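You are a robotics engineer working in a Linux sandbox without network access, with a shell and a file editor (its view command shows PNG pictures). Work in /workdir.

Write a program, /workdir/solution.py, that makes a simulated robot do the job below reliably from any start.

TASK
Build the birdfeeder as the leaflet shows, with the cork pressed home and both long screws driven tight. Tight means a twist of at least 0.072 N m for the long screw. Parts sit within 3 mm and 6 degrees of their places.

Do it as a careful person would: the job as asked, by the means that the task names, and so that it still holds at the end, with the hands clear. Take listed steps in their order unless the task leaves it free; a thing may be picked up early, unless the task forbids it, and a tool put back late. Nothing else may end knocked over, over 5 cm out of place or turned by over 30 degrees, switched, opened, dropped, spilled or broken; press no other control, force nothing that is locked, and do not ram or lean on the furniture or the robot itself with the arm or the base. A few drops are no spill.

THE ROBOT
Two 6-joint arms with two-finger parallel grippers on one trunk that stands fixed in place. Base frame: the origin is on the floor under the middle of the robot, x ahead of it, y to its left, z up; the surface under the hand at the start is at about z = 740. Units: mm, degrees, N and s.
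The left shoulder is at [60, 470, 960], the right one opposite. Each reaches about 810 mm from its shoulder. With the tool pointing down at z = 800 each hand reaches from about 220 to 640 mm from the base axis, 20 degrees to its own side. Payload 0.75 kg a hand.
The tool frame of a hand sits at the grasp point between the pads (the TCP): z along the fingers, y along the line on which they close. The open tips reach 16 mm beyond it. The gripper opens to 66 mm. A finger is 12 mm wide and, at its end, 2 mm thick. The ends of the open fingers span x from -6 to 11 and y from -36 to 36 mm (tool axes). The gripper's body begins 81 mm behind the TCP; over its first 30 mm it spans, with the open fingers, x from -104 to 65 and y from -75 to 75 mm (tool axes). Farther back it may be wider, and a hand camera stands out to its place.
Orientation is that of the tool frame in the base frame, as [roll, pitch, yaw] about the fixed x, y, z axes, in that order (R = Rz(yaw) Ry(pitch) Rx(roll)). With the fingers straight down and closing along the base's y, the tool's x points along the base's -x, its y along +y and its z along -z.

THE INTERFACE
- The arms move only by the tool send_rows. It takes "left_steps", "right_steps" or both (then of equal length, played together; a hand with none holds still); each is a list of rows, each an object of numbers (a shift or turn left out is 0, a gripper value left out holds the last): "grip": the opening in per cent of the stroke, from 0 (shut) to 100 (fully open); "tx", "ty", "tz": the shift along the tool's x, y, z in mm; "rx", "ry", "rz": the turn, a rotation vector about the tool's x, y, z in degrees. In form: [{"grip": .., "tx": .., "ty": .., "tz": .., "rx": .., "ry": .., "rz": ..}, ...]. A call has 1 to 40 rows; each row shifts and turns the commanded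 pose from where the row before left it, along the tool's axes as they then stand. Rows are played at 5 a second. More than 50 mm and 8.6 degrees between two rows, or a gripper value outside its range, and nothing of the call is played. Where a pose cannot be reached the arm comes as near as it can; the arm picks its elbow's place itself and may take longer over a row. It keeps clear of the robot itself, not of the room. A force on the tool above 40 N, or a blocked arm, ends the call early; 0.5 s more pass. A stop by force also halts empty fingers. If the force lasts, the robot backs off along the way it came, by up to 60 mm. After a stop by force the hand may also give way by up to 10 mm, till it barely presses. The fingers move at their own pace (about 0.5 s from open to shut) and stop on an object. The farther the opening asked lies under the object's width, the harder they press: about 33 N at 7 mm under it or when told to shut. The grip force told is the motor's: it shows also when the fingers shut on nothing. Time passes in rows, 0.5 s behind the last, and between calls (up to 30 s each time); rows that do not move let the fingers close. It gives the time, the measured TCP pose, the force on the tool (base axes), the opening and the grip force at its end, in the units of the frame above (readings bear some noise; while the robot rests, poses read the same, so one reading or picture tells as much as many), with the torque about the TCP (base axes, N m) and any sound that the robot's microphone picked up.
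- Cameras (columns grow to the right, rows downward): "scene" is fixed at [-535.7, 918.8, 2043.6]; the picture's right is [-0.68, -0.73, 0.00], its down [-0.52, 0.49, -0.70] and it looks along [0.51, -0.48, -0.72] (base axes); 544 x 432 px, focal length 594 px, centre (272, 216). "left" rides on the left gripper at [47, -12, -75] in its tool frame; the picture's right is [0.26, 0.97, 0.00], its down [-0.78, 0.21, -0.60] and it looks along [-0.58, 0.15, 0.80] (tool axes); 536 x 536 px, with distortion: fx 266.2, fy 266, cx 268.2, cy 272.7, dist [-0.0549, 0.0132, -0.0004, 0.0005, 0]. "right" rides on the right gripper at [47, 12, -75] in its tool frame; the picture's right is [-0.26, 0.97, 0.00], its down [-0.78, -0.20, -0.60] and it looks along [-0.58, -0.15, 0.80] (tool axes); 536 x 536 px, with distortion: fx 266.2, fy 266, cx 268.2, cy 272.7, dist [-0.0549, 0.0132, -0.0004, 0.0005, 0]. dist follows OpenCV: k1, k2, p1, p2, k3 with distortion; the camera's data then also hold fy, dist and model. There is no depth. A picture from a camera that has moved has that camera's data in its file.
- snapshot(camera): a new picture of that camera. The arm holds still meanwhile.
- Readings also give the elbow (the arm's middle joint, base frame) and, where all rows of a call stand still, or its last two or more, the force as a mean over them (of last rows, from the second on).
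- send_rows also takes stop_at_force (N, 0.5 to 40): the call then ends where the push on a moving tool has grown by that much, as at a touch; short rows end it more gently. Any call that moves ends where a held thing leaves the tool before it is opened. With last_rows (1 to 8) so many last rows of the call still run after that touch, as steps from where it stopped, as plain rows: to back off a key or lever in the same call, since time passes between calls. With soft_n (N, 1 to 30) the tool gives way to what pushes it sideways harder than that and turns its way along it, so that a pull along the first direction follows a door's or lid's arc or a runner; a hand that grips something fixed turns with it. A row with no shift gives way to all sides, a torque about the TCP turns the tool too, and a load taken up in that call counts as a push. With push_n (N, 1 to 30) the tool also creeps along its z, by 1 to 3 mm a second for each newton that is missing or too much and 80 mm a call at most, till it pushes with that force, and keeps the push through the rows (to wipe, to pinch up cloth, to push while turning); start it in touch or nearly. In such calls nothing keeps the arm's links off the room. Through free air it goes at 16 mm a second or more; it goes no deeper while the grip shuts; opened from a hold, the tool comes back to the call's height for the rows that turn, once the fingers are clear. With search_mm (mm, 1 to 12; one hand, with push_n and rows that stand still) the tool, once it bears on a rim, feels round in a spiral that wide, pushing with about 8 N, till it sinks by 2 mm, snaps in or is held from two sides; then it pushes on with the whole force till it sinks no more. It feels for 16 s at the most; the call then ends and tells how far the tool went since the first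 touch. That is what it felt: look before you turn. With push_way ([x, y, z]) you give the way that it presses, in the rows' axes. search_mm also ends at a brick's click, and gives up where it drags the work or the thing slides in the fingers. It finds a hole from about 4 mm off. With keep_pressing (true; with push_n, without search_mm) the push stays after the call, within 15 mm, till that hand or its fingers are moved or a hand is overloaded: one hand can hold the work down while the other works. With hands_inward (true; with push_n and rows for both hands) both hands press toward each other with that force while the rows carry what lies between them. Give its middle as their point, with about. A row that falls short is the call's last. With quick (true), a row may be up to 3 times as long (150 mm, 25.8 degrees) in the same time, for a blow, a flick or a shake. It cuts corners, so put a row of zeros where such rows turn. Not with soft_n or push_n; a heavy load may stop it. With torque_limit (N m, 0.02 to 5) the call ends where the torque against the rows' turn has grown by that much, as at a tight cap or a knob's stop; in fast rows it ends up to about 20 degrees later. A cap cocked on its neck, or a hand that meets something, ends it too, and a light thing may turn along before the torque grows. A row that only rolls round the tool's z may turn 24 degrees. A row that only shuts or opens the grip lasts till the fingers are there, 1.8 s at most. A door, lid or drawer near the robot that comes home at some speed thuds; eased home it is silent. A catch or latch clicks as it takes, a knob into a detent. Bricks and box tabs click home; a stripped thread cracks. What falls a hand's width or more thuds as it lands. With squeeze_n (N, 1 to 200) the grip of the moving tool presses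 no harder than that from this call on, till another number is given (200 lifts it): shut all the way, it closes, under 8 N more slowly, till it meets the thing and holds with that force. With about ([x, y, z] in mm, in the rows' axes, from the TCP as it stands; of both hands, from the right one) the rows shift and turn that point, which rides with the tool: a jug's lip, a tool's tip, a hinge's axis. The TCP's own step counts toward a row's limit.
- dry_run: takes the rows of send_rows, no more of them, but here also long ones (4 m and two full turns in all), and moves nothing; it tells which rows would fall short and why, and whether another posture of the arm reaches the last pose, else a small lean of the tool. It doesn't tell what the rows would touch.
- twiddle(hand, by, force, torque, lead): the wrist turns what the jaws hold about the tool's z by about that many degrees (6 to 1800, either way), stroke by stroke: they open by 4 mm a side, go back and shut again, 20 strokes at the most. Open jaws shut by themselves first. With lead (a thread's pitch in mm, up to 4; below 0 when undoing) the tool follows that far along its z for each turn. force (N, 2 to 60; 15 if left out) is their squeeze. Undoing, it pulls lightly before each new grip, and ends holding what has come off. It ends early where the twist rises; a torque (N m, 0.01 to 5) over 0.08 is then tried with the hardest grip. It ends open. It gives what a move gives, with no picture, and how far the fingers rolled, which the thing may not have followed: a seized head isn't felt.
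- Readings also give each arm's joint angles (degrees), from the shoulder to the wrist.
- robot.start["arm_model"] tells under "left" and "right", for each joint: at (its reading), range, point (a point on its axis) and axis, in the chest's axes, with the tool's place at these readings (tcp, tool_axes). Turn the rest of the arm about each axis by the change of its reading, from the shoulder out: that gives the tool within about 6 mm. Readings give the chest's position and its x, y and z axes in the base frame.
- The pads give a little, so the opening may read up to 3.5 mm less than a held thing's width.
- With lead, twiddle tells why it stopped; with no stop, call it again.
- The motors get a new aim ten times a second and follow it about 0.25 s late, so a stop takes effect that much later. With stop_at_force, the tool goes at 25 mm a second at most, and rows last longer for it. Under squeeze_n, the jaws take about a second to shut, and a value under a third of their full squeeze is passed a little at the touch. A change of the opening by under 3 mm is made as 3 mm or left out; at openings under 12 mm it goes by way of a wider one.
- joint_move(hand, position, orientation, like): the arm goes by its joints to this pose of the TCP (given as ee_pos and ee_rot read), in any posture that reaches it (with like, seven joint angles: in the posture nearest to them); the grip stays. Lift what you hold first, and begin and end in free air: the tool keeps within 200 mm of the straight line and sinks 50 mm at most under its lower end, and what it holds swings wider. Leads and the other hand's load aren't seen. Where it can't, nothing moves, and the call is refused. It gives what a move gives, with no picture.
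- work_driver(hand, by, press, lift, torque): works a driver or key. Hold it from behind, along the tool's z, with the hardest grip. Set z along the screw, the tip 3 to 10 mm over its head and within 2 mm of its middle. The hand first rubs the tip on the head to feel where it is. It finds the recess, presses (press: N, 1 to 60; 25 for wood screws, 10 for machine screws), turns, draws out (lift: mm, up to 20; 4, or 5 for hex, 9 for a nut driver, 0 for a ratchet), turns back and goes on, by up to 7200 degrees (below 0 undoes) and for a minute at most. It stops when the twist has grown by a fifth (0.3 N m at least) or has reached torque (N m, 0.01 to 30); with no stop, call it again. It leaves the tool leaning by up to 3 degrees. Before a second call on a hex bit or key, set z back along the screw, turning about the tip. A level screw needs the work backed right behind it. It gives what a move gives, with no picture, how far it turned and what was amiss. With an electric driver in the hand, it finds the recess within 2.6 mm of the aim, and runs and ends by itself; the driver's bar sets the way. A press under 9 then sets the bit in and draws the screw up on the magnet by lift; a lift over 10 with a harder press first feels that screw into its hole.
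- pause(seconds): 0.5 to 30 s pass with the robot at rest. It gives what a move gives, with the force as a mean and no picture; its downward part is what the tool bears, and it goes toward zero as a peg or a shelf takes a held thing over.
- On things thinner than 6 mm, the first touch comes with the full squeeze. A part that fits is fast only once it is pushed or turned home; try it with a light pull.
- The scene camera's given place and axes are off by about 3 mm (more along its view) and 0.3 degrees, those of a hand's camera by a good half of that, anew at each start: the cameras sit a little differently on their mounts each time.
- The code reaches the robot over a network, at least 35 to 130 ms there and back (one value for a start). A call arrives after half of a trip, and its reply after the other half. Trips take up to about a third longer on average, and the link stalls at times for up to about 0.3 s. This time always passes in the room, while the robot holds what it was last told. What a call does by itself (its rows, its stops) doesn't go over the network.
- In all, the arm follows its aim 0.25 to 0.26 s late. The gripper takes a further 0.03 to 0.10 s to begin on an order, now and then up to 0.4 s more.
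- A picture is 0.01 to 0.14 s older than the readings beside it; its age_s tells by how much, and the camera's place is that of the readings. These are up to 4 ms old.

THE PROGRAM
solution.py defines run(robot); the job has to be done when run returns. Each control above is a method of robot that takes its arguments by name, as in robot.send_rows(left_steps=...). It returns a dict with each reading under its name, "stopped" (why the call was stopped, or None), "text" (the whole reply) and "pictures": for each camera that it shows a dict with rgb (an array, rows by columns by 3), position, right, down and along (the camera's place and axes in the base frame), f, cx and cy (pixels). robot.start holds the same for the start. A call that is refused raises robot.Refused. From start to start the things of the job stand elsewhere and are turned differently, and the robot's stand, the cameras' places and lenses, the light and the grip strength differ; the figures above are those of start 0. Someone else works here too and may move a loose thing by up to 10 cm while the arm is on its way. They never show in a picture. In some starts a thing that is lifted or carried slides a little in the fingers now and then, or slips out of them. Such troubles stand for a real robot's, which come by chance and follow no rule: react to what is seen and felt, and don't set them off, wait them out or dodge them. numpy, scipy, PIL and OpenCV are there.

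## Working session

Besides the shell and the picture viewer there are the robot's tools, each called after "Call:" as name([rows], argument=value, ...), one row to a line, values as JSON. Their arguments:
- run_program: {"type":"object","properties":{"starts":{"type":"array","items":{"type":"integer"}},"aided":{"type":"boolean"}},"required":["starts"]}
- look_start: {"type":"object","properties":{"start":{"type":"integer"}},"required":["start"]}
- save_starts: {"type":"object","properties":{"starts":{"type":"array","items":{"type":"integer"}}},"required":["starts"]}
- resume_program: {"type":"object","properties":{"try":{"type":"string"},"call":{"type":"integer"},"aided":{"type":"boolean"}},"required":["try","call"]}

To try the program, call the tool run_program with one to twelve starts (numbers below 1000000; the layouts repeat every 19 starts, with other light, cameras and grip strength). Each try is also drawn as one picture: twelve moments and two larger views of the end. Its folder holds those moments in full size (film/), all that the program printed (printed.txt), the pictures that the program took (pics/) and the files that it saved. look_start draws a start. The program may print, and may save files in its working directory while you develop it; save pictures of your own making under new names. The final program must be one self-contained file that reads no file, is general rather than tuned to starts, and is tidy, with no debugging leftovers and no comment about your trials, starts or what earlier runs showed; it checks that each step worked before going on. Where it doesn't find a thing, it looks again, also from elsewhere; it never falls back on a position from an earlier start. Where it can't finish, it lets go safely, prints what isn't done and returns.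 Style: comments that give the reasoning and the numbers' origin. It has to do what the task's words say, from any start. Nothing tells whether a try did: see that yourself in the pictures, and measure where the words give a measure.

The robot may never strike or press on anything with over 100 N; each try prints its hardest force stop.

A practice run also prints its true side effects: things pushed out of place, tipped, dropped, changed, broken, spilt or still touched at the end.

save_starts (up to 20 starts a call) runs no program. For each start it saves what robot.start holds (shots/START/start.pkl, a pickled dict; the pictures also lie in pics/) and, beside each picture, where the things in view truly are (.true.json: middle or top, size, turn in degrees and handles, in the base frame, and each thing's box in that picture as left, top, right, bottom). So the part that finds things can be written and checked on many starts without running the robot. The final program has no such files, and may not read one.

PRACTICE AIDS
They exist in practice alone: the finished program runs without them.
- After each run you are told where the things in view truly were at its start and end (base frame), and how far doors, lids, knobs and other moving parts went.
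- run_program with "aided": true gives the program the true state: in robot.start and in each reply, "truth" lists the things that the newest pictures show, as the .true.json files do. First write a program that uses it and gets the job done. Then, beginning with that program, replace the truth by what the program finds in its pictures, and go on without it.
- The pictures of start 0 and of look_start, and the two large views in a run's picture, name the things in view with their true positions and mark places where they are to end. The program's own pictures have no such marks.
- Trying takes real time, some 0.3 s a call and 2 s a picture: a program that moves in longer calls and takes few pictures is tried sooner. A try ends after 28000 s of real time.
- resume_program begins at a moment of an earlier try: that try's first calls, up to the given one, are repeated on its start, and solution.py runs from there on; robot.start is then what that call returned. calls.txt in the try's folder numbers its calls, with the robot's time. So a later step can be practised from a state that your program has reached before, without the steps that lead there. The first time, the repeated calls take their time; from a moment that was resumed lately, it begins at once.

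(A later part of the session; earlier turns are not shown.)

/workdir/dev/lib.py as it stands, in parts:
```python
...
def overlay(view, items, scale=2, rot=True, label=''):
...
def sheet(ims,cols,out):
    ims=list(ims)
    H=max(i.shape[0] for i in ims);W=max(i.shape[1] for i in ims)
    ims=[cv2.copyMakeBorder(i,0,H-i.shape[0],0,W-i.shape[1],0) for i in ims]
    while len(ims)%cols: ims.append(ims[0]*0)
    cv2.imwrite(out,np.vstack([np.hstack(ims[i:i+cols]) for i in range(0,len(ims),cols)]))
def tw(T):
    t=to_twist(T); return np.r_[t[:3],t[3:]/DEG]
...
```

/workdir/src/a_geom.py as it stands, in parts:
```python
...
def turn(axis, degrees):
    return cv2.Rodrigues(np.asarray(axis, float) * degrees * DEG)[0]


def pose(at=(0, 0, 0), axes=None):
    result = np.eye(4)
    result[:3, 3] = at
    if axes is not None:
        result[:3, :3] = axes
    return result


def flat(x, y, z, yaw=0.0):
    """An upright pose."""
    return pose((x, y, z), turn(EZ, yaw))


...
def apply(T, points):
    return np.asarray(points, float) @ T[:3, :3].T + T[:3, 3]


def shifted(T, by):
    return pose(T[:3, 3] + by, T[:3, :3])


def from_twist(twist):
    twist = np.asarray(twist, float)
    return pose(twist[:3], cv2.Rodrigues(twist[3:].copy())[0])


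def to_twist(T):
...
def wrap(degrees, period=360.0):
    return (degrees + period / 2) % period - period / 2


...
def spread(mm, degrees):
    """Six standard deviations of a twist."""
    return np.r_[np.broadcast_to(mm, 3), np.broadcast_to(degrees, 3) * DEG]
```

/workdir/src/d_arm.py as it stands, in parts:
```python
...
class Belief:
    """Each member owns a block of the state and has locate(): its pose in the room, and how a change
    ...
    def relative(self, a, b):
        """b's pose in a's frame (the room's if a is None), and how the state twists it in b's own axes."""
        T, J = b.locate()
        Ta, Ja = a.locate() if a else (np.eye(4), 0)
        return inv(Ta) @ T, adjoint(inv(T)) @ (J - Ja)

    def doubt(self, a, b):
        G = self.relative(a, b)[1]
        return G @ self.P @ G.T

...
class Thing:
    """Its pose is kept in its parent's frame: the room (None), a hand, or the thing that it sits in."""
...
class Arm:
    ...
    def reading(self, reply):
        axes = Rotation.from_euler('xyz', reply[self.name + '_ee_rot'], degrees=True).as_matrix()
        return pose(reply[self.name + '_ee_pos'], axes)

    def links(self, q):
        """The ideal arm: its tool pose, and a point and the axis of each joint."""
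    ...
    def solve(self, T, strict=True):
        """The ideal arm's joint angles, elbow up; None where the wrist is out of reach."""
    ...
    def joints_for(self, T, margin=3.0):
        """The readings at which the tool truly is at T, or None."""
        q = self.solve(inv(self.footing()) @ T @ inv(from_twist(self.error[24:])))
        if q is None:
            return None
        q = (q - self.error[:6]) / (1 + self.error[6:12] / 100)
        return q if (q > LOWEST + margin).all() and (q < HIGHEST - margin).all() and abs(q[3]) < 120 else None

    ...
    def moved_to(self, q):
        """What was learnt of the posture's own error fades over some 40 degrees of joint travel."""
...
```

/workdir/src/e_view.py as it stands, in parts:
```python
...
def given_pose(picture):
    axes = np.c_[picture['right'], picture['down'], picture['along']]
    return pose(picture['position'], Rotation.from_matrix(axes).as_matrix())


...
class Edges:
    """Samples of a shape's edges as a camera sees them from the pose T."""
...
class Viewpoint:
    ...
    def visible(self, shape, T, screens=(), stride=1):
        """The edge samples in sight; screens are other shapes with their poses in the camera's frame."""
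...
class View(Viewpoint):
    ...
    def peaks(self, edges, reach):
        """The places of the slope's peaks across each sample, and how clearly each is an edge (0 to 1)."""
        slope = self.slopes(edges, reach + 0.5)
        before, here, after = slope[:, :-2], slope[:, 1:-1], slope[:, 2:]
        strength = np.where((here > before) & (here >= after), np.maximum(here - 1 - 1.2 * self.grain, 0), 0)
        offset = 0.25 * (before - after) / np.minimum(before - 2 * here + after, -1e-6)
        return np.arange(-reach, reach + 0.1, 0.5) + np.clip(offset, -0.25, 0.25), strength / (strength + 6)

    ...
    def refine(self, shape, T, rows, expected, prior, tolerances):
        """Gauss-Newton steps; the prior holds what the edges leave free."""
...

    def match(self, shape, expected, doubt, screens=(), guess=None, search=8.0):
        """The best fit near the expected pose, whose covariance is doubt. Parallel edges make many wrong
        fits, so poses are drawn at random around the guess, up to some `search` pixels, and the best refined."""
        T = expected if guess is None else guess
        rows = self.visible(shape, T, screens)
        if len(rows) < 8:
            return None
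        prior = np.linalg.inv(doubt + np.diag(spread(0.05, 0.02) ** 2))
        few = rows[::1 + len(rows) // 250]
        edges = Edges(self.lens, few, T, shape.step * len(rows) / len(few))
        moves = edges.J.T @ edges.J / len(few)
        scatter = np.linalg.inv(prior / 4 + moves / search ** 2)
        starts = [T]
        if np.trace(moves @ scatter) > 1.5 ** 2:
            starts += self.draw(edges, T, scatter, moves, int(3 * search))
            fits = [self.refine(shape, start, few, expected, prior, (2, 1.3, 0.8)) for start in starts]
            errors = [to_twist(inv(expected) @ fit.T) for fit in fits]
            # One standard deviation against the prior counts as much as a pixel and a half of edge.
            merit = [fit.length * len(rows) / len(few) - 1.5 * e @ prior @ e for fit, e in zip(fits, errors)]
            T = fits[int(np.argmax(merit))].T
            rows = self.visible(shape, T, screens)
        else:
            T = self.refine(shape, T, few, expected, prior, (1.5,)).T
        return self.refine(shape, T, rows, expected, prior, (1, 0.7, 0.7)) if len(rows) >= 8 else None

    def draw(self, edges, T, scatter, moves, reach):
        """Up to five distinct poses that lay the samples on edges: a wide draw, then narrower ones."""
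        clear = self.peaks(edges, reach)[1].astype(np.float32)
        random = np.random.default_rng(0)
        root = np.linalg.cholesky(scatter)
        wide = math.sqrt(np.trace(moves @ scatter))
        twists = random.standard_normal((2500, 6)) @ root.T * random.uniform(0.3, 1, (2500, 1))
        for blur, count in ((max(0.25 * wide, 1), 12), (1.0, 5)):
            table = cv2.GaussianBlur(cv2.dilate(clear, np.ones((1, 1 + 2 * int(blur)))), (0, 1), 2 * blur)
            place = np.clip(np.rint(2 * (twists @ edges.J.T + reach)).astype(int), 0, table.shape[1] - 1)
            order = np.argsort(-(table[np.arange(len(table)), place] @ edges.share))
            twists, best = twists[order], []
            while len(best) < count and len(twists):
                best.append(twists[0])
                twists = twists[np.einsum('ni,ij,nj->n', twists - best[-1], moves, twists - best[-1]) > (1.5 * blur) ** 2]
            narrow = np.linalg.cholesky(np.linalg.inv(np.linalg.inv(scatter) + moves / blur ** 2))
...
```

```bash
cd /workdir && cat > dev/t2.py <<'E'
exec(open('/workdir/dev/lib.py').read())
L=pickle.load(open('/workdir/runs/006_start5/log.pkl','rb')); cams=pickle.load(open('/workdir/tmp/cams_006_start5.pkl','rb'))['cams']
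start=L[0][2]
B=Belief(); arms={n:Arm(B,n,start) for n in ('left','right')}
base=Thing(B,BASE,flat(443,48,740,-79),spread((20,20,0.1),(0.02,0.02,10)))
def view(i):
    (n,p),=L[i][2]['pictures'].items(); a=arms[n]
    a.moved_to(a.solve(given_pose(p)@inv(a.mount),strict=False))
    return View(a,p,a.q,66)
rng=np.random.default_rng(1)
ims=[]
for i in list(range(4,38,3))+list(range(149,183,3)):
    v=view(i)
    exp=B.relative(v,base)[0]; D=B.doubt(v,base)
    ref=v.match(BASE.shape,exp,D,guess=inv(cams[i])@flat(443,48,740,-79),search=2)
    out=[]
    for k in range(8):
        g=ref.T@from_twist(rng.standard_normal(6)*spread((3,3,0),(2,2,2)))
        m=v.match(BASE.shape,exp,D,guess=g)
        out.append('%.2f/%.1f'%(m.support,np.linalg.norm(tw(inv(ref.T)@m.T))))
    print(i,'ref %.2f'%ref.support,tw(inv(inv(cams[i])@flat(443,48,740,-79))@ref.T),*out)
    if i in (4,19,28,37): ims.append(overlay(v,[(BASE.shape,ref.T,(),(0,255,0))],1.5,label=str(i)))
sheet(ims,2,'tmp/t.png')
E
python dev/t2.py
```

```text
4 ref 0.69 [-2.97  3.43 -0.19 -0.08 -0.03 -0.06] 0.69/0.0 0.47/4.4 0.45/4.4 0.30/14.0 0.69/0.0 0.42/7.9 0.43/2.2 0.69/0.0
7 ref 0.67 [-2.29  3.4   1.   -0.04 -0.06 -0.07] 0.50/10.5 0.67/0.0 0.67/0.0 0.58/0.3 0.51/10.9 0.67/0.0 0.44/2.0 0.67/0.0
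10 ref 0.69 [-2.87  3.81  0.   -0.01 -0.05 -0.06] 0.69/0.0 0.69/0.0 0.69/0.0 0.69/0.0 0.69/0.0 0.69/0.0 0.69/0.0 0.69/0.0
13 ref 0.68 [-2.68  3.04  0.63  0.   -0.    0.  ] 0.52/2.5 0.68/0.0 0.52/4.5 0.68/0.0 0.68/0.0 0.68/0.0 0.49/11.3 0.68/0.0
16 ref 0.69 [-2.75  2.89  0.74  0.02 -0.02 -0.02] 0.69/0.0 0.69/0.0 0.47/10.5 0.46/9.8 0.69/0.0 0.41/8.6 0.68/0.2 0.68/0.0
19 ref 0.68 [-3.13  3.24 -0.33 -0.06 -0.   -0.08] 0.38/8.1 0.68/0.0 0.68/0.0 0.68/0.0 0.39/7.2 0.42/4.5 0.42/5.0 0.38/8.3
22 ref 0.69 [-2.43  3.57  0.13  0.1  -0.06 -0.02] 0.39/1.7 0.69/0.0 0.69/0.0 0.69/0.0 0.69/0.0 0.69/0.0 0.69/0.0 0.69/0.0
25 ref 0.64 [-3.12  3.55 -0.33 -0.05 -0.1  -0.04] 0.64/0.1 0.40/7.6 0.64/0.0 0.64/0.0 0.64/0.0 0.64/0.0 0.46/8.2 0.64/0.0
28 ref 0.69 [-2.8   3.11 -0.1  -0.03 -0.02 -0.08] 0.70/0.0 0.69/0.0 0.56/0.8 0.69/0.0 0.69/0.0 0.70/0.0 0.70/0.0 0.69/0.0
31 ref 0.72 [-3.11  3.4   0.39  0.02  0.09 -0.05] 0.72/0.0 0.55/0.2 0.49/2.8 0.52/1.0 0.39/4.8 0.72/0.0 0.72/0.0 0.45/4.1
34 ref 0.66 [-3.39  3.02 -0.91 -0.01 -0.02 -0.08] 0.50/8.8 0.58/4.0 0.38/9.7 0.36/10.6 0.66/0.0 0.41/7.7 0.53/4.8 0.55/5.0
37 ref 0.70 [-2.94  3.3   0.13  0.06 -0.05 -0.08] 0.54/4.7 0.54/4.7 0.54/4.8 0.54/4.7 0.56/0.9 0.54/4.7 0.70/0.0 0.70/0.0
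149 ref 0.68 [-2.04  3.5  -0.11  0.04 -0.01 -0.12] 0.68/0.1 0.39/5.0 0.51/6.0 0.66/0.5 0.42/11.2 0.68/0.2 0.42/6.9 0.68/0.1
152 ref 0.71 [-2.83  3.53 -0.15  0.04 -0.01 -0.09] 0.41/20.9 0.47/4.9 0.70/0.0 0.43/12.7 0.70/0.0 0.55/11.9 0.37/19.4 0.43/8.2
155 ref 0.70 [-1.76  3.49 -0.65  0.04 -0.   -0.17] 0.71/0.0 0.46/13.5 0.71/0.0 0.68/0.3 0.47/6.6 0.47/9.5 0.71/0.0 0.71/0.0
158 ref 0.73 [-3.36  3.75  1.2  -0.01 -0.01  0.06] 0.60/1.3 0.52/6.4 0.56/2.5 0.73/0.0 0.57/4.5 0.73/0.0 0.43/9.7 0.73/0.0
161 ref 0.74 [-2.62  3.24 -0.34 -0.03 -0.04 -0.04] 0.42/7.7 0.50/5.5 0.73/0.1 0.47/3.4 0.49/7.0 0.51/1.6 0.74/0.0 0.74/0.0
164 ref 0.75 [-2.82  3.45  0.31  0.    0.    0.01] 0.75/0.0 0.75/0.0 0.75/0.0 0.42/6.2 0.75/0.0 0.48/1.0 0.53/1.7 0.75/0.0
167 ref 0.74 [-3.07  3.24  0.48 -0.    0.03 -0.04] 0.43/4.8 0.39/6.5 0.74/0.0 0.54/11.1 0.57/6.1 0.38/15.0 0.54/11.6 0.74/0.0
170 ref 0.71 [-3.4   3.24  0.38 -0.04  0.04 -0.  ] 0.71/0.0 0.44/4.4 0.37/5.2 0.71/0.0 0.71/0.0 0.41/3.3 0.45/3.5 0.46/3.0
173 ref 0.75 [-3.65  4.03  0.72  0.1   0.09  0.03] 0.55/2.7 0.45/7.6 0.75/0.0 0.48/3.6 0.45/7.4 0.75/0.0 0.75/0.0 0.47/8.0
176 ref 0.72 [-3.    3.7  -0.28  0.01 -0.01 -0.07] 0.53/11.3 0.41/17.5 0.72/0.0 0.72/0.0 0.54/13.0 0.72/0.0 0.42/10.4 0.45/4.8
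179 ref 0.71 [-2.52  3.63 -0.69  0.02  0.05 -0.06] 0.50/18.5 0.50/11.0 0.54/8.1 0.71/0.0 0.56/7.3 0.50/11.4 0.71/0.0 0.71/0.0
182 ref 0.72 [-2.7   3.72 -0.05  0.09 -0.02 -0.04] 0.46/7.8 0.49/3.1 0.72/0.0 0.72/0.0 0.72/0.0 0.53/2.3 0.42/2.7 0.72/0.0
```

View /workdir/tmp/t.png

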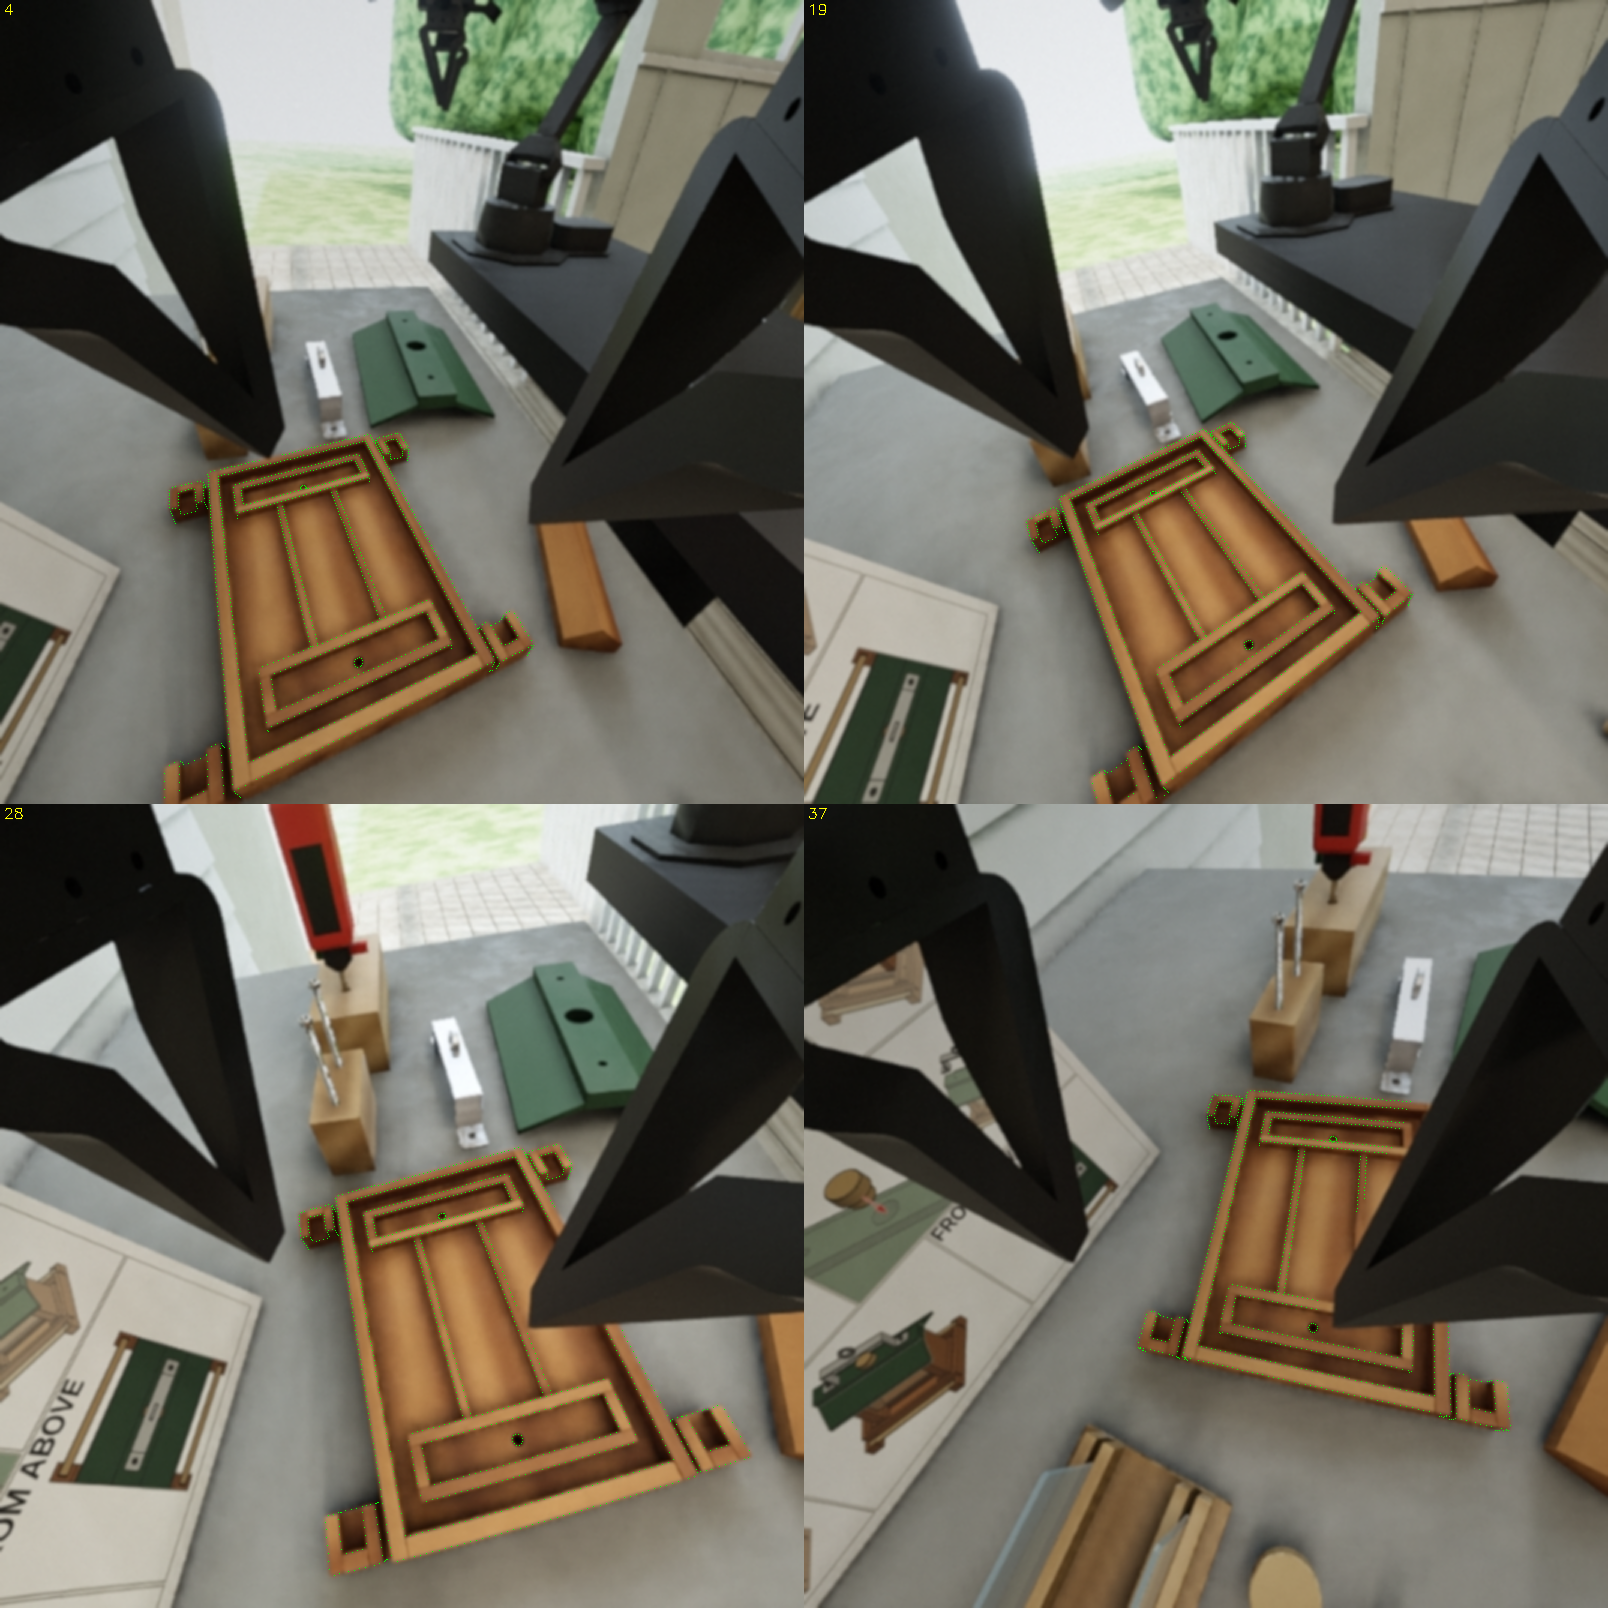

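```bash
cd /workdir && python - <<'E'
s=open('src/e_view.py').read()
i=s.index("    def match(self, shape, expected")
s=s[:i]+'''    def match(self, shape, expected, doubt, screens=(), guess=None, search=8.0):
        """The best fit near the expected pose, whose covariance is doubt. Parallel edges make many wrong
        fits, so poses are drawn at random around the best so far, up to some `search` pixels, till that
        brings nothing better: once where the doubt spans two pixels, four times where it spans eight."""
        T = expected if guess is None else guess
        prior = np.linalg.inv(doubt + np.diag(spread(0.05, 0.02) ** 2))
        random = np.random.default_rng(0)
        best, idle, patience = -np.inf, 0, 1
        while idle < patience:
            rows = self.visible(shape, T, screens)
            if len(rows) < 8:
                return None
            few = rows[::1 + len(rows) // 250]
            edges = Edges(self.lens, few, T, shape.step * len(rows) / len(few))
            moves = edges.J.T @ edges.J / len(few)
            scatter = np.linalg.inv(prior / 4 + moves / search ** 2)
            wide = math.sqrt(np.trace(moves @ scatter))
            starts = [T] + (self.draw(edges, T, scatter, moves, wide, random) if wide > 1.5 else [])
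            fits = [self.refine(shape, start, few, expected, prior, (2, 1.3, 0.8)) for start in starts]
            errors = [to_twist(inv(expected) @ fit.T) for fit in fits]
            # One standard deviation against the prior counts as much as a pixel and a half of edge.
            merit = [fit.length * len(rows) / len(few) - 1.5 * e @ prior @ e for fit, e in zip(fits, errors)]
            idle = 0 if max(merit) > best + 0.03 * abs(max(merit)) + 1 else idle + 1
            best, T, patience = max(best, *merit), fits[int(np.argmax(merit))].T, min(int(wide / 4), 4)
        rows = self.visible(shape, T, screens)
        return self.refine(shape, T, rows, expected, prior, (1, 0.7, 0.7)) if len(rows) >= 8 else None

    def draw(self, edges, T, scatter, moves, wide, random):
        """Up to four distinct poses that lay the samples on edges, each draw narrower than the one before."""
        reach = int(2 * wide + 3)
        clear = self.peaks(edges, reach)[1].astype(np.float32)
        twists = random.standard_normal((2000, 6)) @ np.linalg.cholesky(scatter).T * random.uniform(0.2, 1, (2000, 1))
        for blur, count in ((max(wide / 8, 1), 16), (max(wide / 16, 0.8), 10), (0.7, 4)):
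            table = cv2.GaussianBlur(cv2.dilate(clear, np.ones((1, 1 + 2 * int(2 * blur)))), (0, 1), 2 * blur)
            place = np.clip(np.rint(2 * (twists @ edges.J.T + reach)).astype(int), 0, table.shape[1] - 1)
            twists, best = twists[np.argsort(-(table[np.arange(len(table)), place] @ edges.share))], []
            while len(best) < count and len(twists):
                best.append(twists[0])
                twists = twists[(((twists - best[-1]) @ moves) * (twists - best[-1])).sum(1) > (1.5 * blur) ** 2]
            narrow = np.linalg.cholesky(np.linalg.inv(np.linalg.inv(scatter) + moves / blur ** 2))
            twists = np.repeat(best, 100, 0) + random.standard_normal((100 * len(best), 6)) @ narrow.T * 0.7
        return [T @ from_twist(twist) for twist in best]
'''
open('src/e_view.py','w').write(s)
E
time python dev/t2.py | cut -d']' -f2
```

```text
 0.69/0.0 0.69/0.0 0.69/0.0 0.69/0.0 0.69/0.0 0.69/0.0 0.69/0.0 0.69/0.0
 0.67/0.0 0.67/0.0 0.67/0.0 0.67/0.0 0.67/0.0 0.67/0.0 0.67/0.0 0.67/0.0
 0.69/0.0 0.69/0.0 0.69/0.0 0.69/0.0 0.69/0.0 0.69/0.0 0.69/0.0 0.69/0.0
 0.68/0.0 0.68/0.0 0.68/0.0 0.68/0.0 0.68/0.0 0.68/0.0 0.68/0.0 0.68/0.0
 0.69/0.0 0.69/0.0 0.69/0.0 0.69/0.0 0.69/0.0 0.69/0.0 0.69/0.0 0.69/0.0
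 0.68/0.0 0.67/0.0 0.67/0.0 0.67/0.0 0.67/0.0 0.67/0.0 0.68/0.0 0.68/0.0
 0.69/0.0 0.69/0.0 0.69/0.0 0.69/0.0 0.69/0.0 0.69/0.0 0.69/0.0 0.69/0.0
 0.64/0.0 0.64/0.0 0.64/0.0 0.64/0.0 0.64/0.0 0.64/0.0 0.64/0.0 0.64/0.0
 0.69/0.0 0.69/0.0 0.70/0.0 0.70/0.0 0.70/0.0 0.70/0.0 0.70/0.0 0.70/0.0
 0.72/0.0 0.72/0.0 0.72/0.0 0.72/0.0 0.72/0.0 0.72/0.0 0.72/0.0 0.72/0.0
 0.66/0.0 0.66/0.0 0.66/0.0 0.66/0.0 0.66/0.0 0.66/0.0 0.66/0.0 0.66/0.0
 0.70/0.0 0.70/0.0 0.70/0.0 0.70/0.0 0.70/0.0 0.70/0.0 0.70/0.0 0.70/0.0
 0.68/0.0 0.68/0.0 0.68/0.0 0.68/0.0 0.68/0.0 0.68/0.0 0.68/0.0 0.68/0.0
 0.70/0.0 0.70/0.0 0.70/0.0 0.70/0.0 0.71/0.0 0.71/0.0 0.70/0.0 0.71/0.0
 0.71/0.0 0.71/0.0 0.71/0.0 0.71/0.0 0.71/0.0 0.70/0.0 0.71/0.0 0.70/0.0
 0.73/0.0 0.73/0.0 0.73/0.0 0.73/0.0 0.73/0.0 0.73/0.0 0.73/0.0 0.73/0.0
 0.74/0.0 0.74/0.0 0.74/0.0 0.74/0.0 0.74/0.0 0.74/0.0 0.74/0.0 0.74/0.0
 0.75/0.0 0.75/0.0 0.75/0.0 0.75/0.0 0.75/0.0 0.75/0.0 0.75/0.0 0.75/0.0
 0.74/0.0 0.74/0.0 0.74/0.0 0.74/0.0 0.74/0.0 0.74/0.0 0.74/0.0 0.74/0.0
 0.71/0.0 0.71/0.0 0.71/0.0 0.71/0.0 0.71/0.0 0.71/0.0 0.71/0.0 0.71/0.0
 0.75/0.0 0.75/0.0 0.75/0.0 0.75/0.0 0.75/0.0 0.75/0.0 0.75/0.0 0.75/0.0
 0.72/0.0 0.72/0.0 0.72/0.0 0.72/0.0 0.72/0.0 0.72/0.0 0.72/0.0 0.72/0.0
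 0.71/0.0 0.71/0.0 0.71/0.0 0.71/0.0 0.71/0.0 0.71/0.0 0.71/0.0 0.71/0.0
 0.72/0.0 0.72/0.0 0.72/0.0 0.72/0.0 0.72/0.0 0.72/0.0 0.72/0.0 0.72/0.0
real	0m27.819s
user	0m27.019s
sys	0m0.789s
```

```bash
cd /workdir && df -h . | tail -1 && cat runs/006_start5/solution.py | head -40; python - <<'E'
import pickle
L=pickle.load(open('/workdir/runs/007_start6/log.pkl','rb'))
for n,k,r in L:
    if r.get('stopped'): print(n,{a:(b if 'steps' not in a else len(b)) for a,b in k.items()},r['text']); print(r.keys())
for n,k,r in L[1:4]: print(n,r['text'])
print(L[0][2].keys())
E
```

```text
/dev/vda        252G  2.0G   80G   3% /
import sys; sys.path.insert(0,'/workdir/dev')
from xlib import *
def run(robot):
    r=Log(robot)
    tr={}
    for t in robot.start['truth']: tr.setdefault(t['name'],[]).append(t)
    def go(h,p,R,shot=True,tag=''):
        try:
            r.joint_move(hand=h,position=[float(v) for v in p],orientation=rpy(R))
            if shot: r.pause(seconds=0.5); r.snapshot(camera=h); print(len(r.log)-1,tag,end='; ')
            return True
        except robot.Refused as e: pass
    def up(h,z=1000):
        p=np.array(r.last[h+'_ee_pos']);p[2]=z
        go(h,p,Rot.from_euler('xyz',r.last[h+'_ee_rot'],degrees=True).as_matrix(),False)
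    def views(h,T,L,zmin,tag):
        first=True
        for D,yaw,pitch,roll in L:
            while True:
                p,R=view_pose(h,T,D,yaw,pitch,roll)
                if p[2]>zmin: break
                D+=5
            if first: go(h,[p[0],p[1],1000],R,False); first=False
            go(h,p,R,tag=tag)
        up(h)
    rng=np.random.default_rng(1)
    B=np.array(tr['feeder base'][0]['centre'])
    C=lambda n,i=0:np.array(tr[n][i]['centre'])
    try:
        go('right',[250,-400,1060],Rz(-20)@DOWN,False)
        for h,s in (('left',1),('right',-1)):
            n=0
            while n<12:
                p=np.array([rng.uniform(220,470),s*rng.uniform(-50,330) +B[1],rng.uniform(905,1050)])
                if h=='right' and p[0]>400 and p[1]<-170: continue
                d=B-p
                yaw=np.degrees(np.arctan2(d[1],d[0]))+rng.uniform(-35,35) if np.hypot(*d[:2])>60 else rng.uniform(-120,120)
                R=Rz(yaw)@Ry(-rng.uniform(-12,30))@Rx(rng.uniform(-15,15))@DOWN
                c=(R@CAMR[h]).T@(B-p-R@CAMP[h])
                if not(abs(c[0]/c[2])<0.5 and -0.7<c[1]/c[2]<-0.1): continue
send_rows {'left_steps': 8} t: 60.5
left_ee_pos: [454.6, 38.0, 760.6]
left_ee_rot: [-177.8, 16.5, 93.4]
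left_force: [10.3, -9.2, 0.0]
left_wrist_torque: [0.24, -0.03, 0.1]
left_grip_width: 65.9
left_gripper_force: 0.1
left_joint angles: [43.2, 54.5, 0.0, 61.9, 16.0, 54.0, -52.1]
left_elbow: [263.0, 279.0, 1086.0]
right_ee_pos: [298.2, -350.7, 1024.5]
right_ee_rot: [-179.5, -0.8, -180.0]
right_force: [0.7, 0.8, 0.0]
right_wrist_torque: [0.0, 0.02, -0.03]
right_grip_width: 65.9
right_gripper_force: 0.0
right_joint angles: [26.7, -16.4, 0.0, 114.1, -0.1, 83.3, 26.7]
right_elbow: [34.9, -482.1, 1265.0]
left joints allow a turn about the tool's z of: [120.0, -220.0]
chest position: [0.0, -0.1, 959.8]
chest axes: [[1.0, -0.0001, 0.0001], [0.0001, 1.0, 0.0], [-0.0001, 0.0, 1.0]]
stops so far: 1, the hardest at 40 N
stopped in row 8 (left hand): the force on the tool passed its limit at 40 N (the readings are from after the stop); the commanded pose is now the measured one
dict_keys(['stopped', 'text', 't', 'left_ee_pos', 'left_ee_rot', 'left_force', 'left_wrist_torque', 'left_grip_width', 'left_gripper_force', 'left_joint angles', 'left_elbow', 'right_ee_pos', 'right_ee_rot', 'right_force', 'right_wrist_torque', 'right_grip_width', 'right_gripper_force', 'right_joint angles', 'right_elbow', "left joints allow a turn about the tool's z of", 'chest position', 'chest axes', 'stops so far', 'stopped in row 8 (left hand)', 'truth', 'pictures'])
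joint_move t: 1.6
left_ee_pos: [317.4, 155.0, 1019.4]
left_ee_rot: [179.1, -0.9, 179.8]
left_force: [-0.9, 0.7, -1.1]
left_wrist_torque: [-0.09, -0.15, 0.09]
left_grip_width: 65.9
left_gripper_force: 0.2
left_joint angles: [50.7, 10.3, 0.0, 84.5, 0.1, 86.5, 50.4]
left_elbow: [131.1, 382.9, 1244.0]
right_ee_pos: [299.6, -347.9, 1025.5]
right_ee_rot: [-179.5, -0.9, -179.9]
right_force: [6.2, 4.6, 3.6]
right_wrist_torque: [-0.03, 0.13, -0.09]
right_grip_width: 65.9
right_gripper_force: 0.0
right_joint angles: [27.0, -15.9, 0.0, 113.5, 0.0, 83.4, 26.9]
right_elbow: [37.9, -481.0, 1265.0]
chest position: [0.1, -0.1, 959.8]
chest axes: [[1.0, 0.0, 0.0], [0.0, 1.0, 0.0], [0.0, 0.0, 1.0]]
joint_move t: 3.4
left_ee_pos: [328.3, 249.5, 941.5]
left_ee_rot: [178.7, 1.0, -90.7]
left_force: [6.2, -6.0, -0.4]
left_wrist_torque: [0.06, 0.11, -0.07]
left_grip_width: 65.9
left_gripper_force: 0.1
left_joint angles: [39.4, 3.2, 0.0, 109.4, 0.1, 69.1, 128.6]
left_elbow: [119.1, 422.1, 1255.9]
right_ee_pos: [299.1, -348.6, 1024.8]
right_ee_rot: [-179.5, -0.9, -179.9]
right_force: [6.2, 5.2, 2.9]
right_wrist_torque: [0.02, 0.11, -0.1]
right_grip_width: 65.9
right_gripper_force: 0.2
right_joint angles: [27.0, -16.0, 0.0, 113.7, 0.0, 83.4, 26.8]
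right_elbow: [37.1, -481.8, 1265.1]
chest position: [0.1, -0.1, 959.8]
chest axes: [[1.0, 0.0, 0.0], [0.0, 1.0, 0.0], [0.0, 0.0, 1.0]]
send_rows t: 4.5
left_ee_pos: [328.3, 249.9, 941.4]
left_ee_rot: [178.7, 1.1, -90.5]
left_force: [5.7, -5.3, -2.2]
left_mean force: [6.32, -4.87, -1.08]
left_wrist_torque: [-0.06, 0.01, -0.11]
left_grip_width: 23.5
left_gripper_force: 0.0
left_joint angles: [39.4, 3.1, 0.0, 109.5, 0.0, 69.0, 128.9]
left_elbow: [119.1, 422.1, 1255.9]
right_ee_pos: [299.0, -348.7, 1024.7]
right_ee_rot: [-179.5, -0.9, -179.9]
right_force: [6.2, 4.5, 3.1]
right_mean force: [5.61, 4.56, 2.57]
right_wrist_torque: [-0.01, 0.12, -0.12]
right_grip_width: 65.9
right_gripper_force: 0.0
right_joint angles: [27.0, -16.0, 0.0, 113.7, 0.0, 83.4, 26.8]
right_elbow: [37.1, -481.8, 1265.1]
left joints allow a turn about the tool's z of: [300.0, -40.0]
chest position: [0.1, -0.1, 959.8]
chest axes: [[1.0, 0.0, 0.0], [0.0, 1.0, 0.0], [0.0, 0.0, 1.0]]
dict_keys(['stopped', 'text', 't', 'left_ee_pos', 'left_ee_rot', 'left_force', 'left_wrist_torque', 'left_grip_width', 'left_gripper_force', 'left_joint angles', 'left_elbow', 'right_ee_pos', 'right_ee_rot', 'right_force', 'right_wrist_torque', 'right_grip_width', 'right_gripper_force', 'right_joint angles', 'right_elbow', 'chest position', 'chest axes', 'truth', 'pictures', 'arm_model'])
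```

```bash
cd /workdir && cat > src/f_hand.py <<'E'


# ----------------------------------------------------------------------------
# Driving an arm.
# ----------------------------------------------------------------------------
class Trouble(Exception):
    """A step did not work out; it may be tried again."""


DOWN = np.diag([-1.0, 1, -1])
FAST, STEADY, SLOW = 34.0, 12.0, 3.0  # mm a row


def facing(yaw, pitch=0.0, roll=0.0):
    """Tool axes: fingers down, camera looking along the yaw; the pitch swings the fingers that way."""
    return turn(EZ, yaw) @ turn(EY, -pitch) @ turn(EX, roll) @ DOWN


def backed(T, by):
    return T @ pose((0, 0, -by))


def size_of(step):
    """A step's length in mm, where the 8.6 degrees allowed to a row count as its 50 mm."""
    twist = to_twist(step)
    return max(np.linalg.norm(twist[:3]), np.linalg.norm(twist[3:]) / DEG * 50 / 8.6)


class Hand(Arm):
    """Each joint is a spring with friction. It trails its aim by a sag, in proportion to gravity's
    torque, and by a band in the direction of travel. Both are added to the aims beforehand; the
    figures are from slow moves to and fro, and a small filter for each joint keeps them up to date."""
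    SAG = np.array([0, 0.16, 0.13, 0.77, 1.1, 0])           # degrees per N m
    BAND = np.array([0.25, 0.25, 0.55, 0.22, 0.22, 0.42])   # degrees

    def __init__(self, bench, name):
        super().__init__(bench.belief, name, bench.robot.start)
        self.bench = bench
        self.aim = None                                      # the commanded pose, while it is known
        self.lags = np.c_[np.zeros(6), self.BAND]
        self.lag_doubt = np.tile(np.diag([0.2, 0.08]) ** 2, (6, 1, 1))

    def lag(self, q, way):
        T, points, axes = self.links(q)
        weights = [((points[1] + points[2]) / 2, 0.8, 2), ((points[2] + points[3]) / 2, 0.6, 3), (apply(T, (0, 0, -120)), 0.9, 6)]
        if self.held:
            weights.append((apply(T @ self.held.T, self.held.shape.middle), self.held.kind.mass, 6))
        torque = np.zeros(6)
        for at, mass, joints in weights:
            arm = at - points[:joints]
            torque[:joints] += 9.81e-3 * mass * (axes[:joints, 1] * arm[:, 0] - axes[:joints, 0] * arm[:, 1])
        band = self.lags[:, 1] + np.r_[0, 0.09 * abs(torque[1]), np.zeros(4)]
        return self.lags[:, 0] - self.SAG * torque + band * way

    def learn_lag(self, goal, way, travel):
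        self.lag_doubt[:, 0, 0] += 0.02 ** 2 + (0.003 * min(travel, 40)) ** 2
        for j in np.flatnonzero(np.abs(way) > 0.9):
            h, P = np.array([1, way[j]]), self.lag_doubt[j]
            gain = P @ h / (h @ P @ h + 0.04 ** 2)
            self.lags[j] += gain * np.clip(goal[j] - self.q[j], -0.6, 0.6)
            P -= np.outer(gain, h @ P)
        self.lags[:, 1] = np.clip(self.lags[:, 1], 0.3 * self.BAND, 2 * self.BAND)

    def grip_of(self, width):
        return float(np.clip(width / OPENING * 100, 0, 100))

    def send(self, rows, **options):
        return self.bench.call('send_rows', **{self.name + '_steps': rows}, **options)

    def resume(self):
        """Makes the commanded pose known: rows only tell changes, a joint move tells the pose itself."""
        aim = self.links(self.q + self.lag(self.q, 0))[0]
        self.bench.call('joint_move', hand=self.name, position=aim[:3, 3].tolist(), like=np.insert(self.q, 2, 0).tolist(),
                        orientation=Rotation.from_matrix(aim[:3, :3]).as_euler('xyz', degrees=True).tolist())
        self.aim = aim

    def play(self, aims, width=None, **options):
        """Sends the commanded poses as rows. A stop, by force or because a held thing is lost, is trouble."""
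        rows = []
        for aim in aims:
            for left in range(math.ceil(size_of(inv(self.aim) @ aim) / 48 + 1e-9), 0, -1):
                twist = to_twist(inv(self.aim) @ aim) / left
                rows.append(dict(zip(('tx', 'ty', 'tz', 'rx', 'ry', 'rz'), np.r_[twist[:3], twist[3:] / DEG].tolist())))
                self.aim = self.aim @ from_twist(twist)
        if width is not None:
            rows[0]['grip'] = self.grip_of(width)
        for first in range(0, len(rows), 40):
            reply = self.send(rows[first:first + 40], **options)
            if reply['stopped']:
                self.aim = self.reading(reply)
                raise Trouble(f"the {self.name} arm was stopped: {reply['stopped']}")
        return reply

    def follow(self, path, speed, width=None, free=True):
        """Runs along joint waypoints, easing in and out. The last row takes the band away again, or the
        joints would creep on. Only moves through free air teach the lags."""
        if self.aim is None:
            self.resume()
        path = np.vstack([self.q, path])
        poses = [self.links(q)[0] for q in path]
        steps = [max(size_of(inv(a) @ b), 5 * np.abs(dq).max()) for a, b, dq in zip(poses, poses[1:], np.diff(path, axis=0))]
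        length = np.r_[0, np.cumsum(steps)]
        t = np.linspace(0, 1, 3 + math.ceil(1.5 * length[-1] / speed))
        rows = np.stack([np.interp(length[-1] * t * t * (3 - 2 * t), length, joint) for joint in path.T], 1)
        way, aims = np.zeros(6), []
        for before, q in zip(rows, rows[1:]):
            way = np.clip(way + (q - before) / 0.03, -1, 1)
            aims.append(self.links(q + self.lag(q, way))[0])
        goal = path[-1]
        reply = self.play(aims + [aims[-1]] * 2 + [self.links(goal + self.lag(goal, 0))[0]], width)
        if free:
            self.learn_lag(goal, way, np.linalg.norm(goal - path[0]))
        return reply

    def straight(self, start, goal, margin=1.0):
        """Joint waypoints along a straight line of the true tool, or None."""
        twist = to_twist(inv(start) @ goal)
        count = 1 + int(size_of(from_twist(twist)) / 12)
        path = [self.joints_for(start @ from_twist(twist * (k + 1) / count), margin) for k in range(count)]
        return None if any(q is None for q in path) else path

    def go(self, goal, speed=STEADY, width=None, free=True):
        path = self.straight(self.pose(), goal)
        if path is None:
            raise Trouble(f'the {self.name} arm cannot reach')
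        return self.follow(path, speed, width, free)

    def open_to(self, width):
        reply = self.send([{'grip': self.grip_of(width)}])
        return reply[self.name + '_grip_width']
E
cat > src/h_bench.py <<'E'


class Bench:
    def __init__(self, robot):
        self.robot, self.belief, self.things = robot, Belief(), []
        self.left, self.right = self.hands = Hand(self, 'left'), Hand(self, 'right')

    def call(self, control, **arguments):
        try:
            reply = getattr(self.robot, control)(**arguments)
        except self.robot.Refused as refusal:
            raise Trouble(f'{control} was refused: {refusal}') from None
        for hand in self.hands:
            if hand.name + '_ee_pos' in reply:
                hand.moved_to(hand.solve(hand.reading(reply), strict=False))
                hand.width = reply[hand.name + '_grip_width']
        return reply

    def snap(self, hand):
        picture = self.call('snapshot', camera=hand.name)['pictures'][hand.name]
        hand.moved_to(hand.solve(given_pose(picture) @ inv(hand.mount), strict=False))
        return View(hand, picture, hand.q, hand.width)
E
cat > dev/wrap.py <<'E'
"dev only: logs every call; pictures as png"
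import pickle, time, cv2, numpy as np
def _pack(r):
    r=dict(r)
    if r.get('pictures'):
        r['pictures']={c:dict(p,rgb=cv2.imencode('.png',np.asarray(p['rgb']),[cv2.IMWRITE_PNG_COMPRESSION,1])[1].tobytes()) for c,p in r['pictures'].items()}
    return r
def unpack(r):
    r=dict(r)
    if r.get('pictures'):
        r['pictures']={c:dict(p,rgb=cv2.imdecode(np.frombuffer(p['rgb'],np.uint8),1)) for c,p in r['pictures'].items()}
    return r
class Log:
    def __init__(s,robot):
        s.robot=robot; s.Refused=robot.Refused; s.start=robot.start; s.f=open('log.pk','wb'); s.n=0; s.last=robot.start; s.real=0; s.t0=time.time()
        pickle.dump(('start',{},_pack(robot.start)),s.f)
    def __getattr__(s,n):
        def f(**k):
            t=time.time(); s.n+=1
            try: r=getattr(s.robot,n)(**k)
            except s.Refused as e:
                pickle.dump((n,k,{'refused':str(e)}),s.f); s.f.flush(); raise
            s.real+=time.time()-t
            pickle.dump((n,k,_pack(r)),s.f); s.f.flush()
            if 'left_ee_pos' in r: s.last=r
            return r
        return f
def load(run):
    L=[]
    with open(run+'/log.pk','rb') as f:
        while True:
            try: L.append(pickle.load(f))
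            except EOFError: return L
class Replay:
    class Refused(Exception): pass
    class End(BaseException): pass
    def __init__(s,run,until=None): s.L=load(run); s.start=unpack(s.L[0][2]); s.n=0; s.until=until or len(s.L)-1; s.last=s.start
    def __getattr__(s,n):
        def f(**k):
            if s.n>=s.until or s.L[s.n+1][0]!=n: raise s.End(f'{s.n} wanted {n}')
            s.n+=1; r=s.L[s.n][2]
            if 'refused' in r: raise s.Refused(r['refused'])
            if 'left_ee_pos' in r: s.last=r
            return unpack(r)
        return f
E
cat > solution.py <<'E'
exec(open('/workdir/dev/lib.py').read())
exec(open('/workdir/dev/wrap.py').read())
def run(robot):
    r=Log(robot); b=Bench(r); rng=np.random.default_rng(0); rec=[]
    b.right.follow([b.right.joints_for(pose((260,-450,1060),facing(-20)))],FAST)
    for h in (b.left,b.right):
        for k in range(10):
            while True:
                T=pose((rng.uniform(280,450),h.side*rng.uniform(-30,200),900),facing(rng.uniform(-150,90)*h.side,rng.uniform(-20,20)))
                if h.side<0: T[1,3]=rng.uniform(-150,30); T[0,3]=rng.uniform(280,380)
                if h.joints_for(shifted(T,60*EZ)) is not None and h.joints_for(T) is not None: break
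            q=h.joints_for(shifted(T,60*EZ)); out=[]
            h.follow(np.linspace(h.q,q,12)[1:],FAST); out.append(('fast',shifted(T,60*EZ),h.pose(),q-h.q))
            for dz,sp in ((20,STEADY),(10,SLOW),(5,SLOW),(2,SLOW),(0,SLOW)):
                G=shifted(T,dz*EZ+np.r_[rng.normal(0,0.05*dz,2),0]); h.go(G,sp); out.append((dz,G,h.pose(),h.joints_for(G,0)-h.q))
            r.pause(seconds=2.0); b.call('pause',seconds=0.5); out.append(('wait',G,h.pose(),h.joints_for(G,0)-h.q))
            for d in ((1,0,0),(1,1,0),(0,0,1)):
                G2=shifted(T,d); h.go(G2,SLOW); out.append((str(d),G2,h.pose(),h.joints_for(G2,0)-h.q))
            h.go(shifted(T,60*EZ))
            rec.append((h.name,out,h.lags.copy()))
        h.follow([h.joints_for(pose((260,450*h.side,1060),facing(20*h.side)))],FAST)
    pickle.dump(rec,open('rec.pkl','wb'))
    print(r.n,r.real,time.time()-r.t0,r.last['t'])
E
```

```text
(no output)
```

Call:
run_program(starts=[1])

```text
start 1: the program ran to its end; ended at 624 s after 248 calls; force stops 0; side effects: none; picture: runs/009_start1/film.png
truly, at the start (base frame, mm): feeder base middle [467.0, 62.0, 754.0], turned 90.0 degrees; seed wedge middle [246.0, 108.0, 756.0], turned -82.0 degrees; feeder gable middle [495.0, 433.0, 790.0], turned -121.0 degrees; clear pane middle [460.0, 265.0, 782.0], turned -90.0 degrees; feeder perch middle [261.0, 302.0, 746.0], turned -89.0 degrees; feeder gable middle [364.0, 489.0, 790.0], turned -107.0 degrees; clear pane middle [520.0, 265.0, 782.0], turned -90.0 degrees; feeder perch middle [390.0, 337.0, 746.0], turned -88.0 degrees; green feeder roof middle [312.0, -206.0, 761.0], turned -90.0 degrees; feeder hanger middle [444.0, -233.0, 771.0], turned -96.0 degrees; filler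 cork middle [489.0, -102.0, 752.0], turned 147.0 degrees; long screw middle [530.0, -160.0, 812.0], turned -90.0 degrees; long screw middle [530.0, -210.0, 812.0], turned -90.0 degrees; electric cross screwdriver middle [529.0, -333.0, 899.0], turned -90.0 degrees; way bar (green end pushed in: it drives in; red: o middle [524.0, -333.0, 848.0], slid to 5.0 (shut -5.0, open 5.0); cross screwdriver middle [530.0, -416.0, 841.0], turned -90.0 degrees
truly, at the end (base frame, mm): feeder base middle [467.0, 62.0, 754.0], turned 90.0 degrees; seed wedge middle [246.0, 108.0, 756.0], turned -82.0 degrees; feeder gable middle [495.0, 433.0, 790.0], turned -121.0 degrees; clear pane middle [460.0, 265.0, 782.0], turned -90.0 degrees; feeder perch middle [261.0, 302.0, 746.0], turned -89.0 degrees; feeder gable middle [364.0, 489.0, 790.0], turned -107.0 degrees; clear pane middle [520.0, 265.0, 782.0], turned -90.0 degrees; feeder perch middle [390.0, 337.0, 746.0], turned -88.0 degrees; green feeder roof middle [312.0, -206.0, 761.0], turned -90.0 degrees; feeder hanger middle [444.0, -233.0, 771.0], turned -96.0 degrees; filler cork middle [489.0, -102.0, 752.0], turned 147.0 degrees; long screw middle [530.0, -160.0, 812.0], turned -90.0 degrees; long screw middle [530.0, -210.0, 812.0], turned -90.0 degrees; electric cross screwdriver middle [529.0, -333.0, 899.0], turned -90.0 degrees; cross screwdriver middle [530.0, -416.0, 841.0], turned -90.0 degrees; way bar (green end pushed in: it drives in; red: o middle [524.0, -333.0, 848.0], slid to 5.0 (shut -5.0, open 5.0)
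truly, parts that move: way bar (green end pushed in: it drives in; red: o slides from -5 (shut) to 5 (open) mm: 5 at the start, 5 to 5 on the way, 5 at the end
248 296.10155487060547 296.83301067352295 624.1
```

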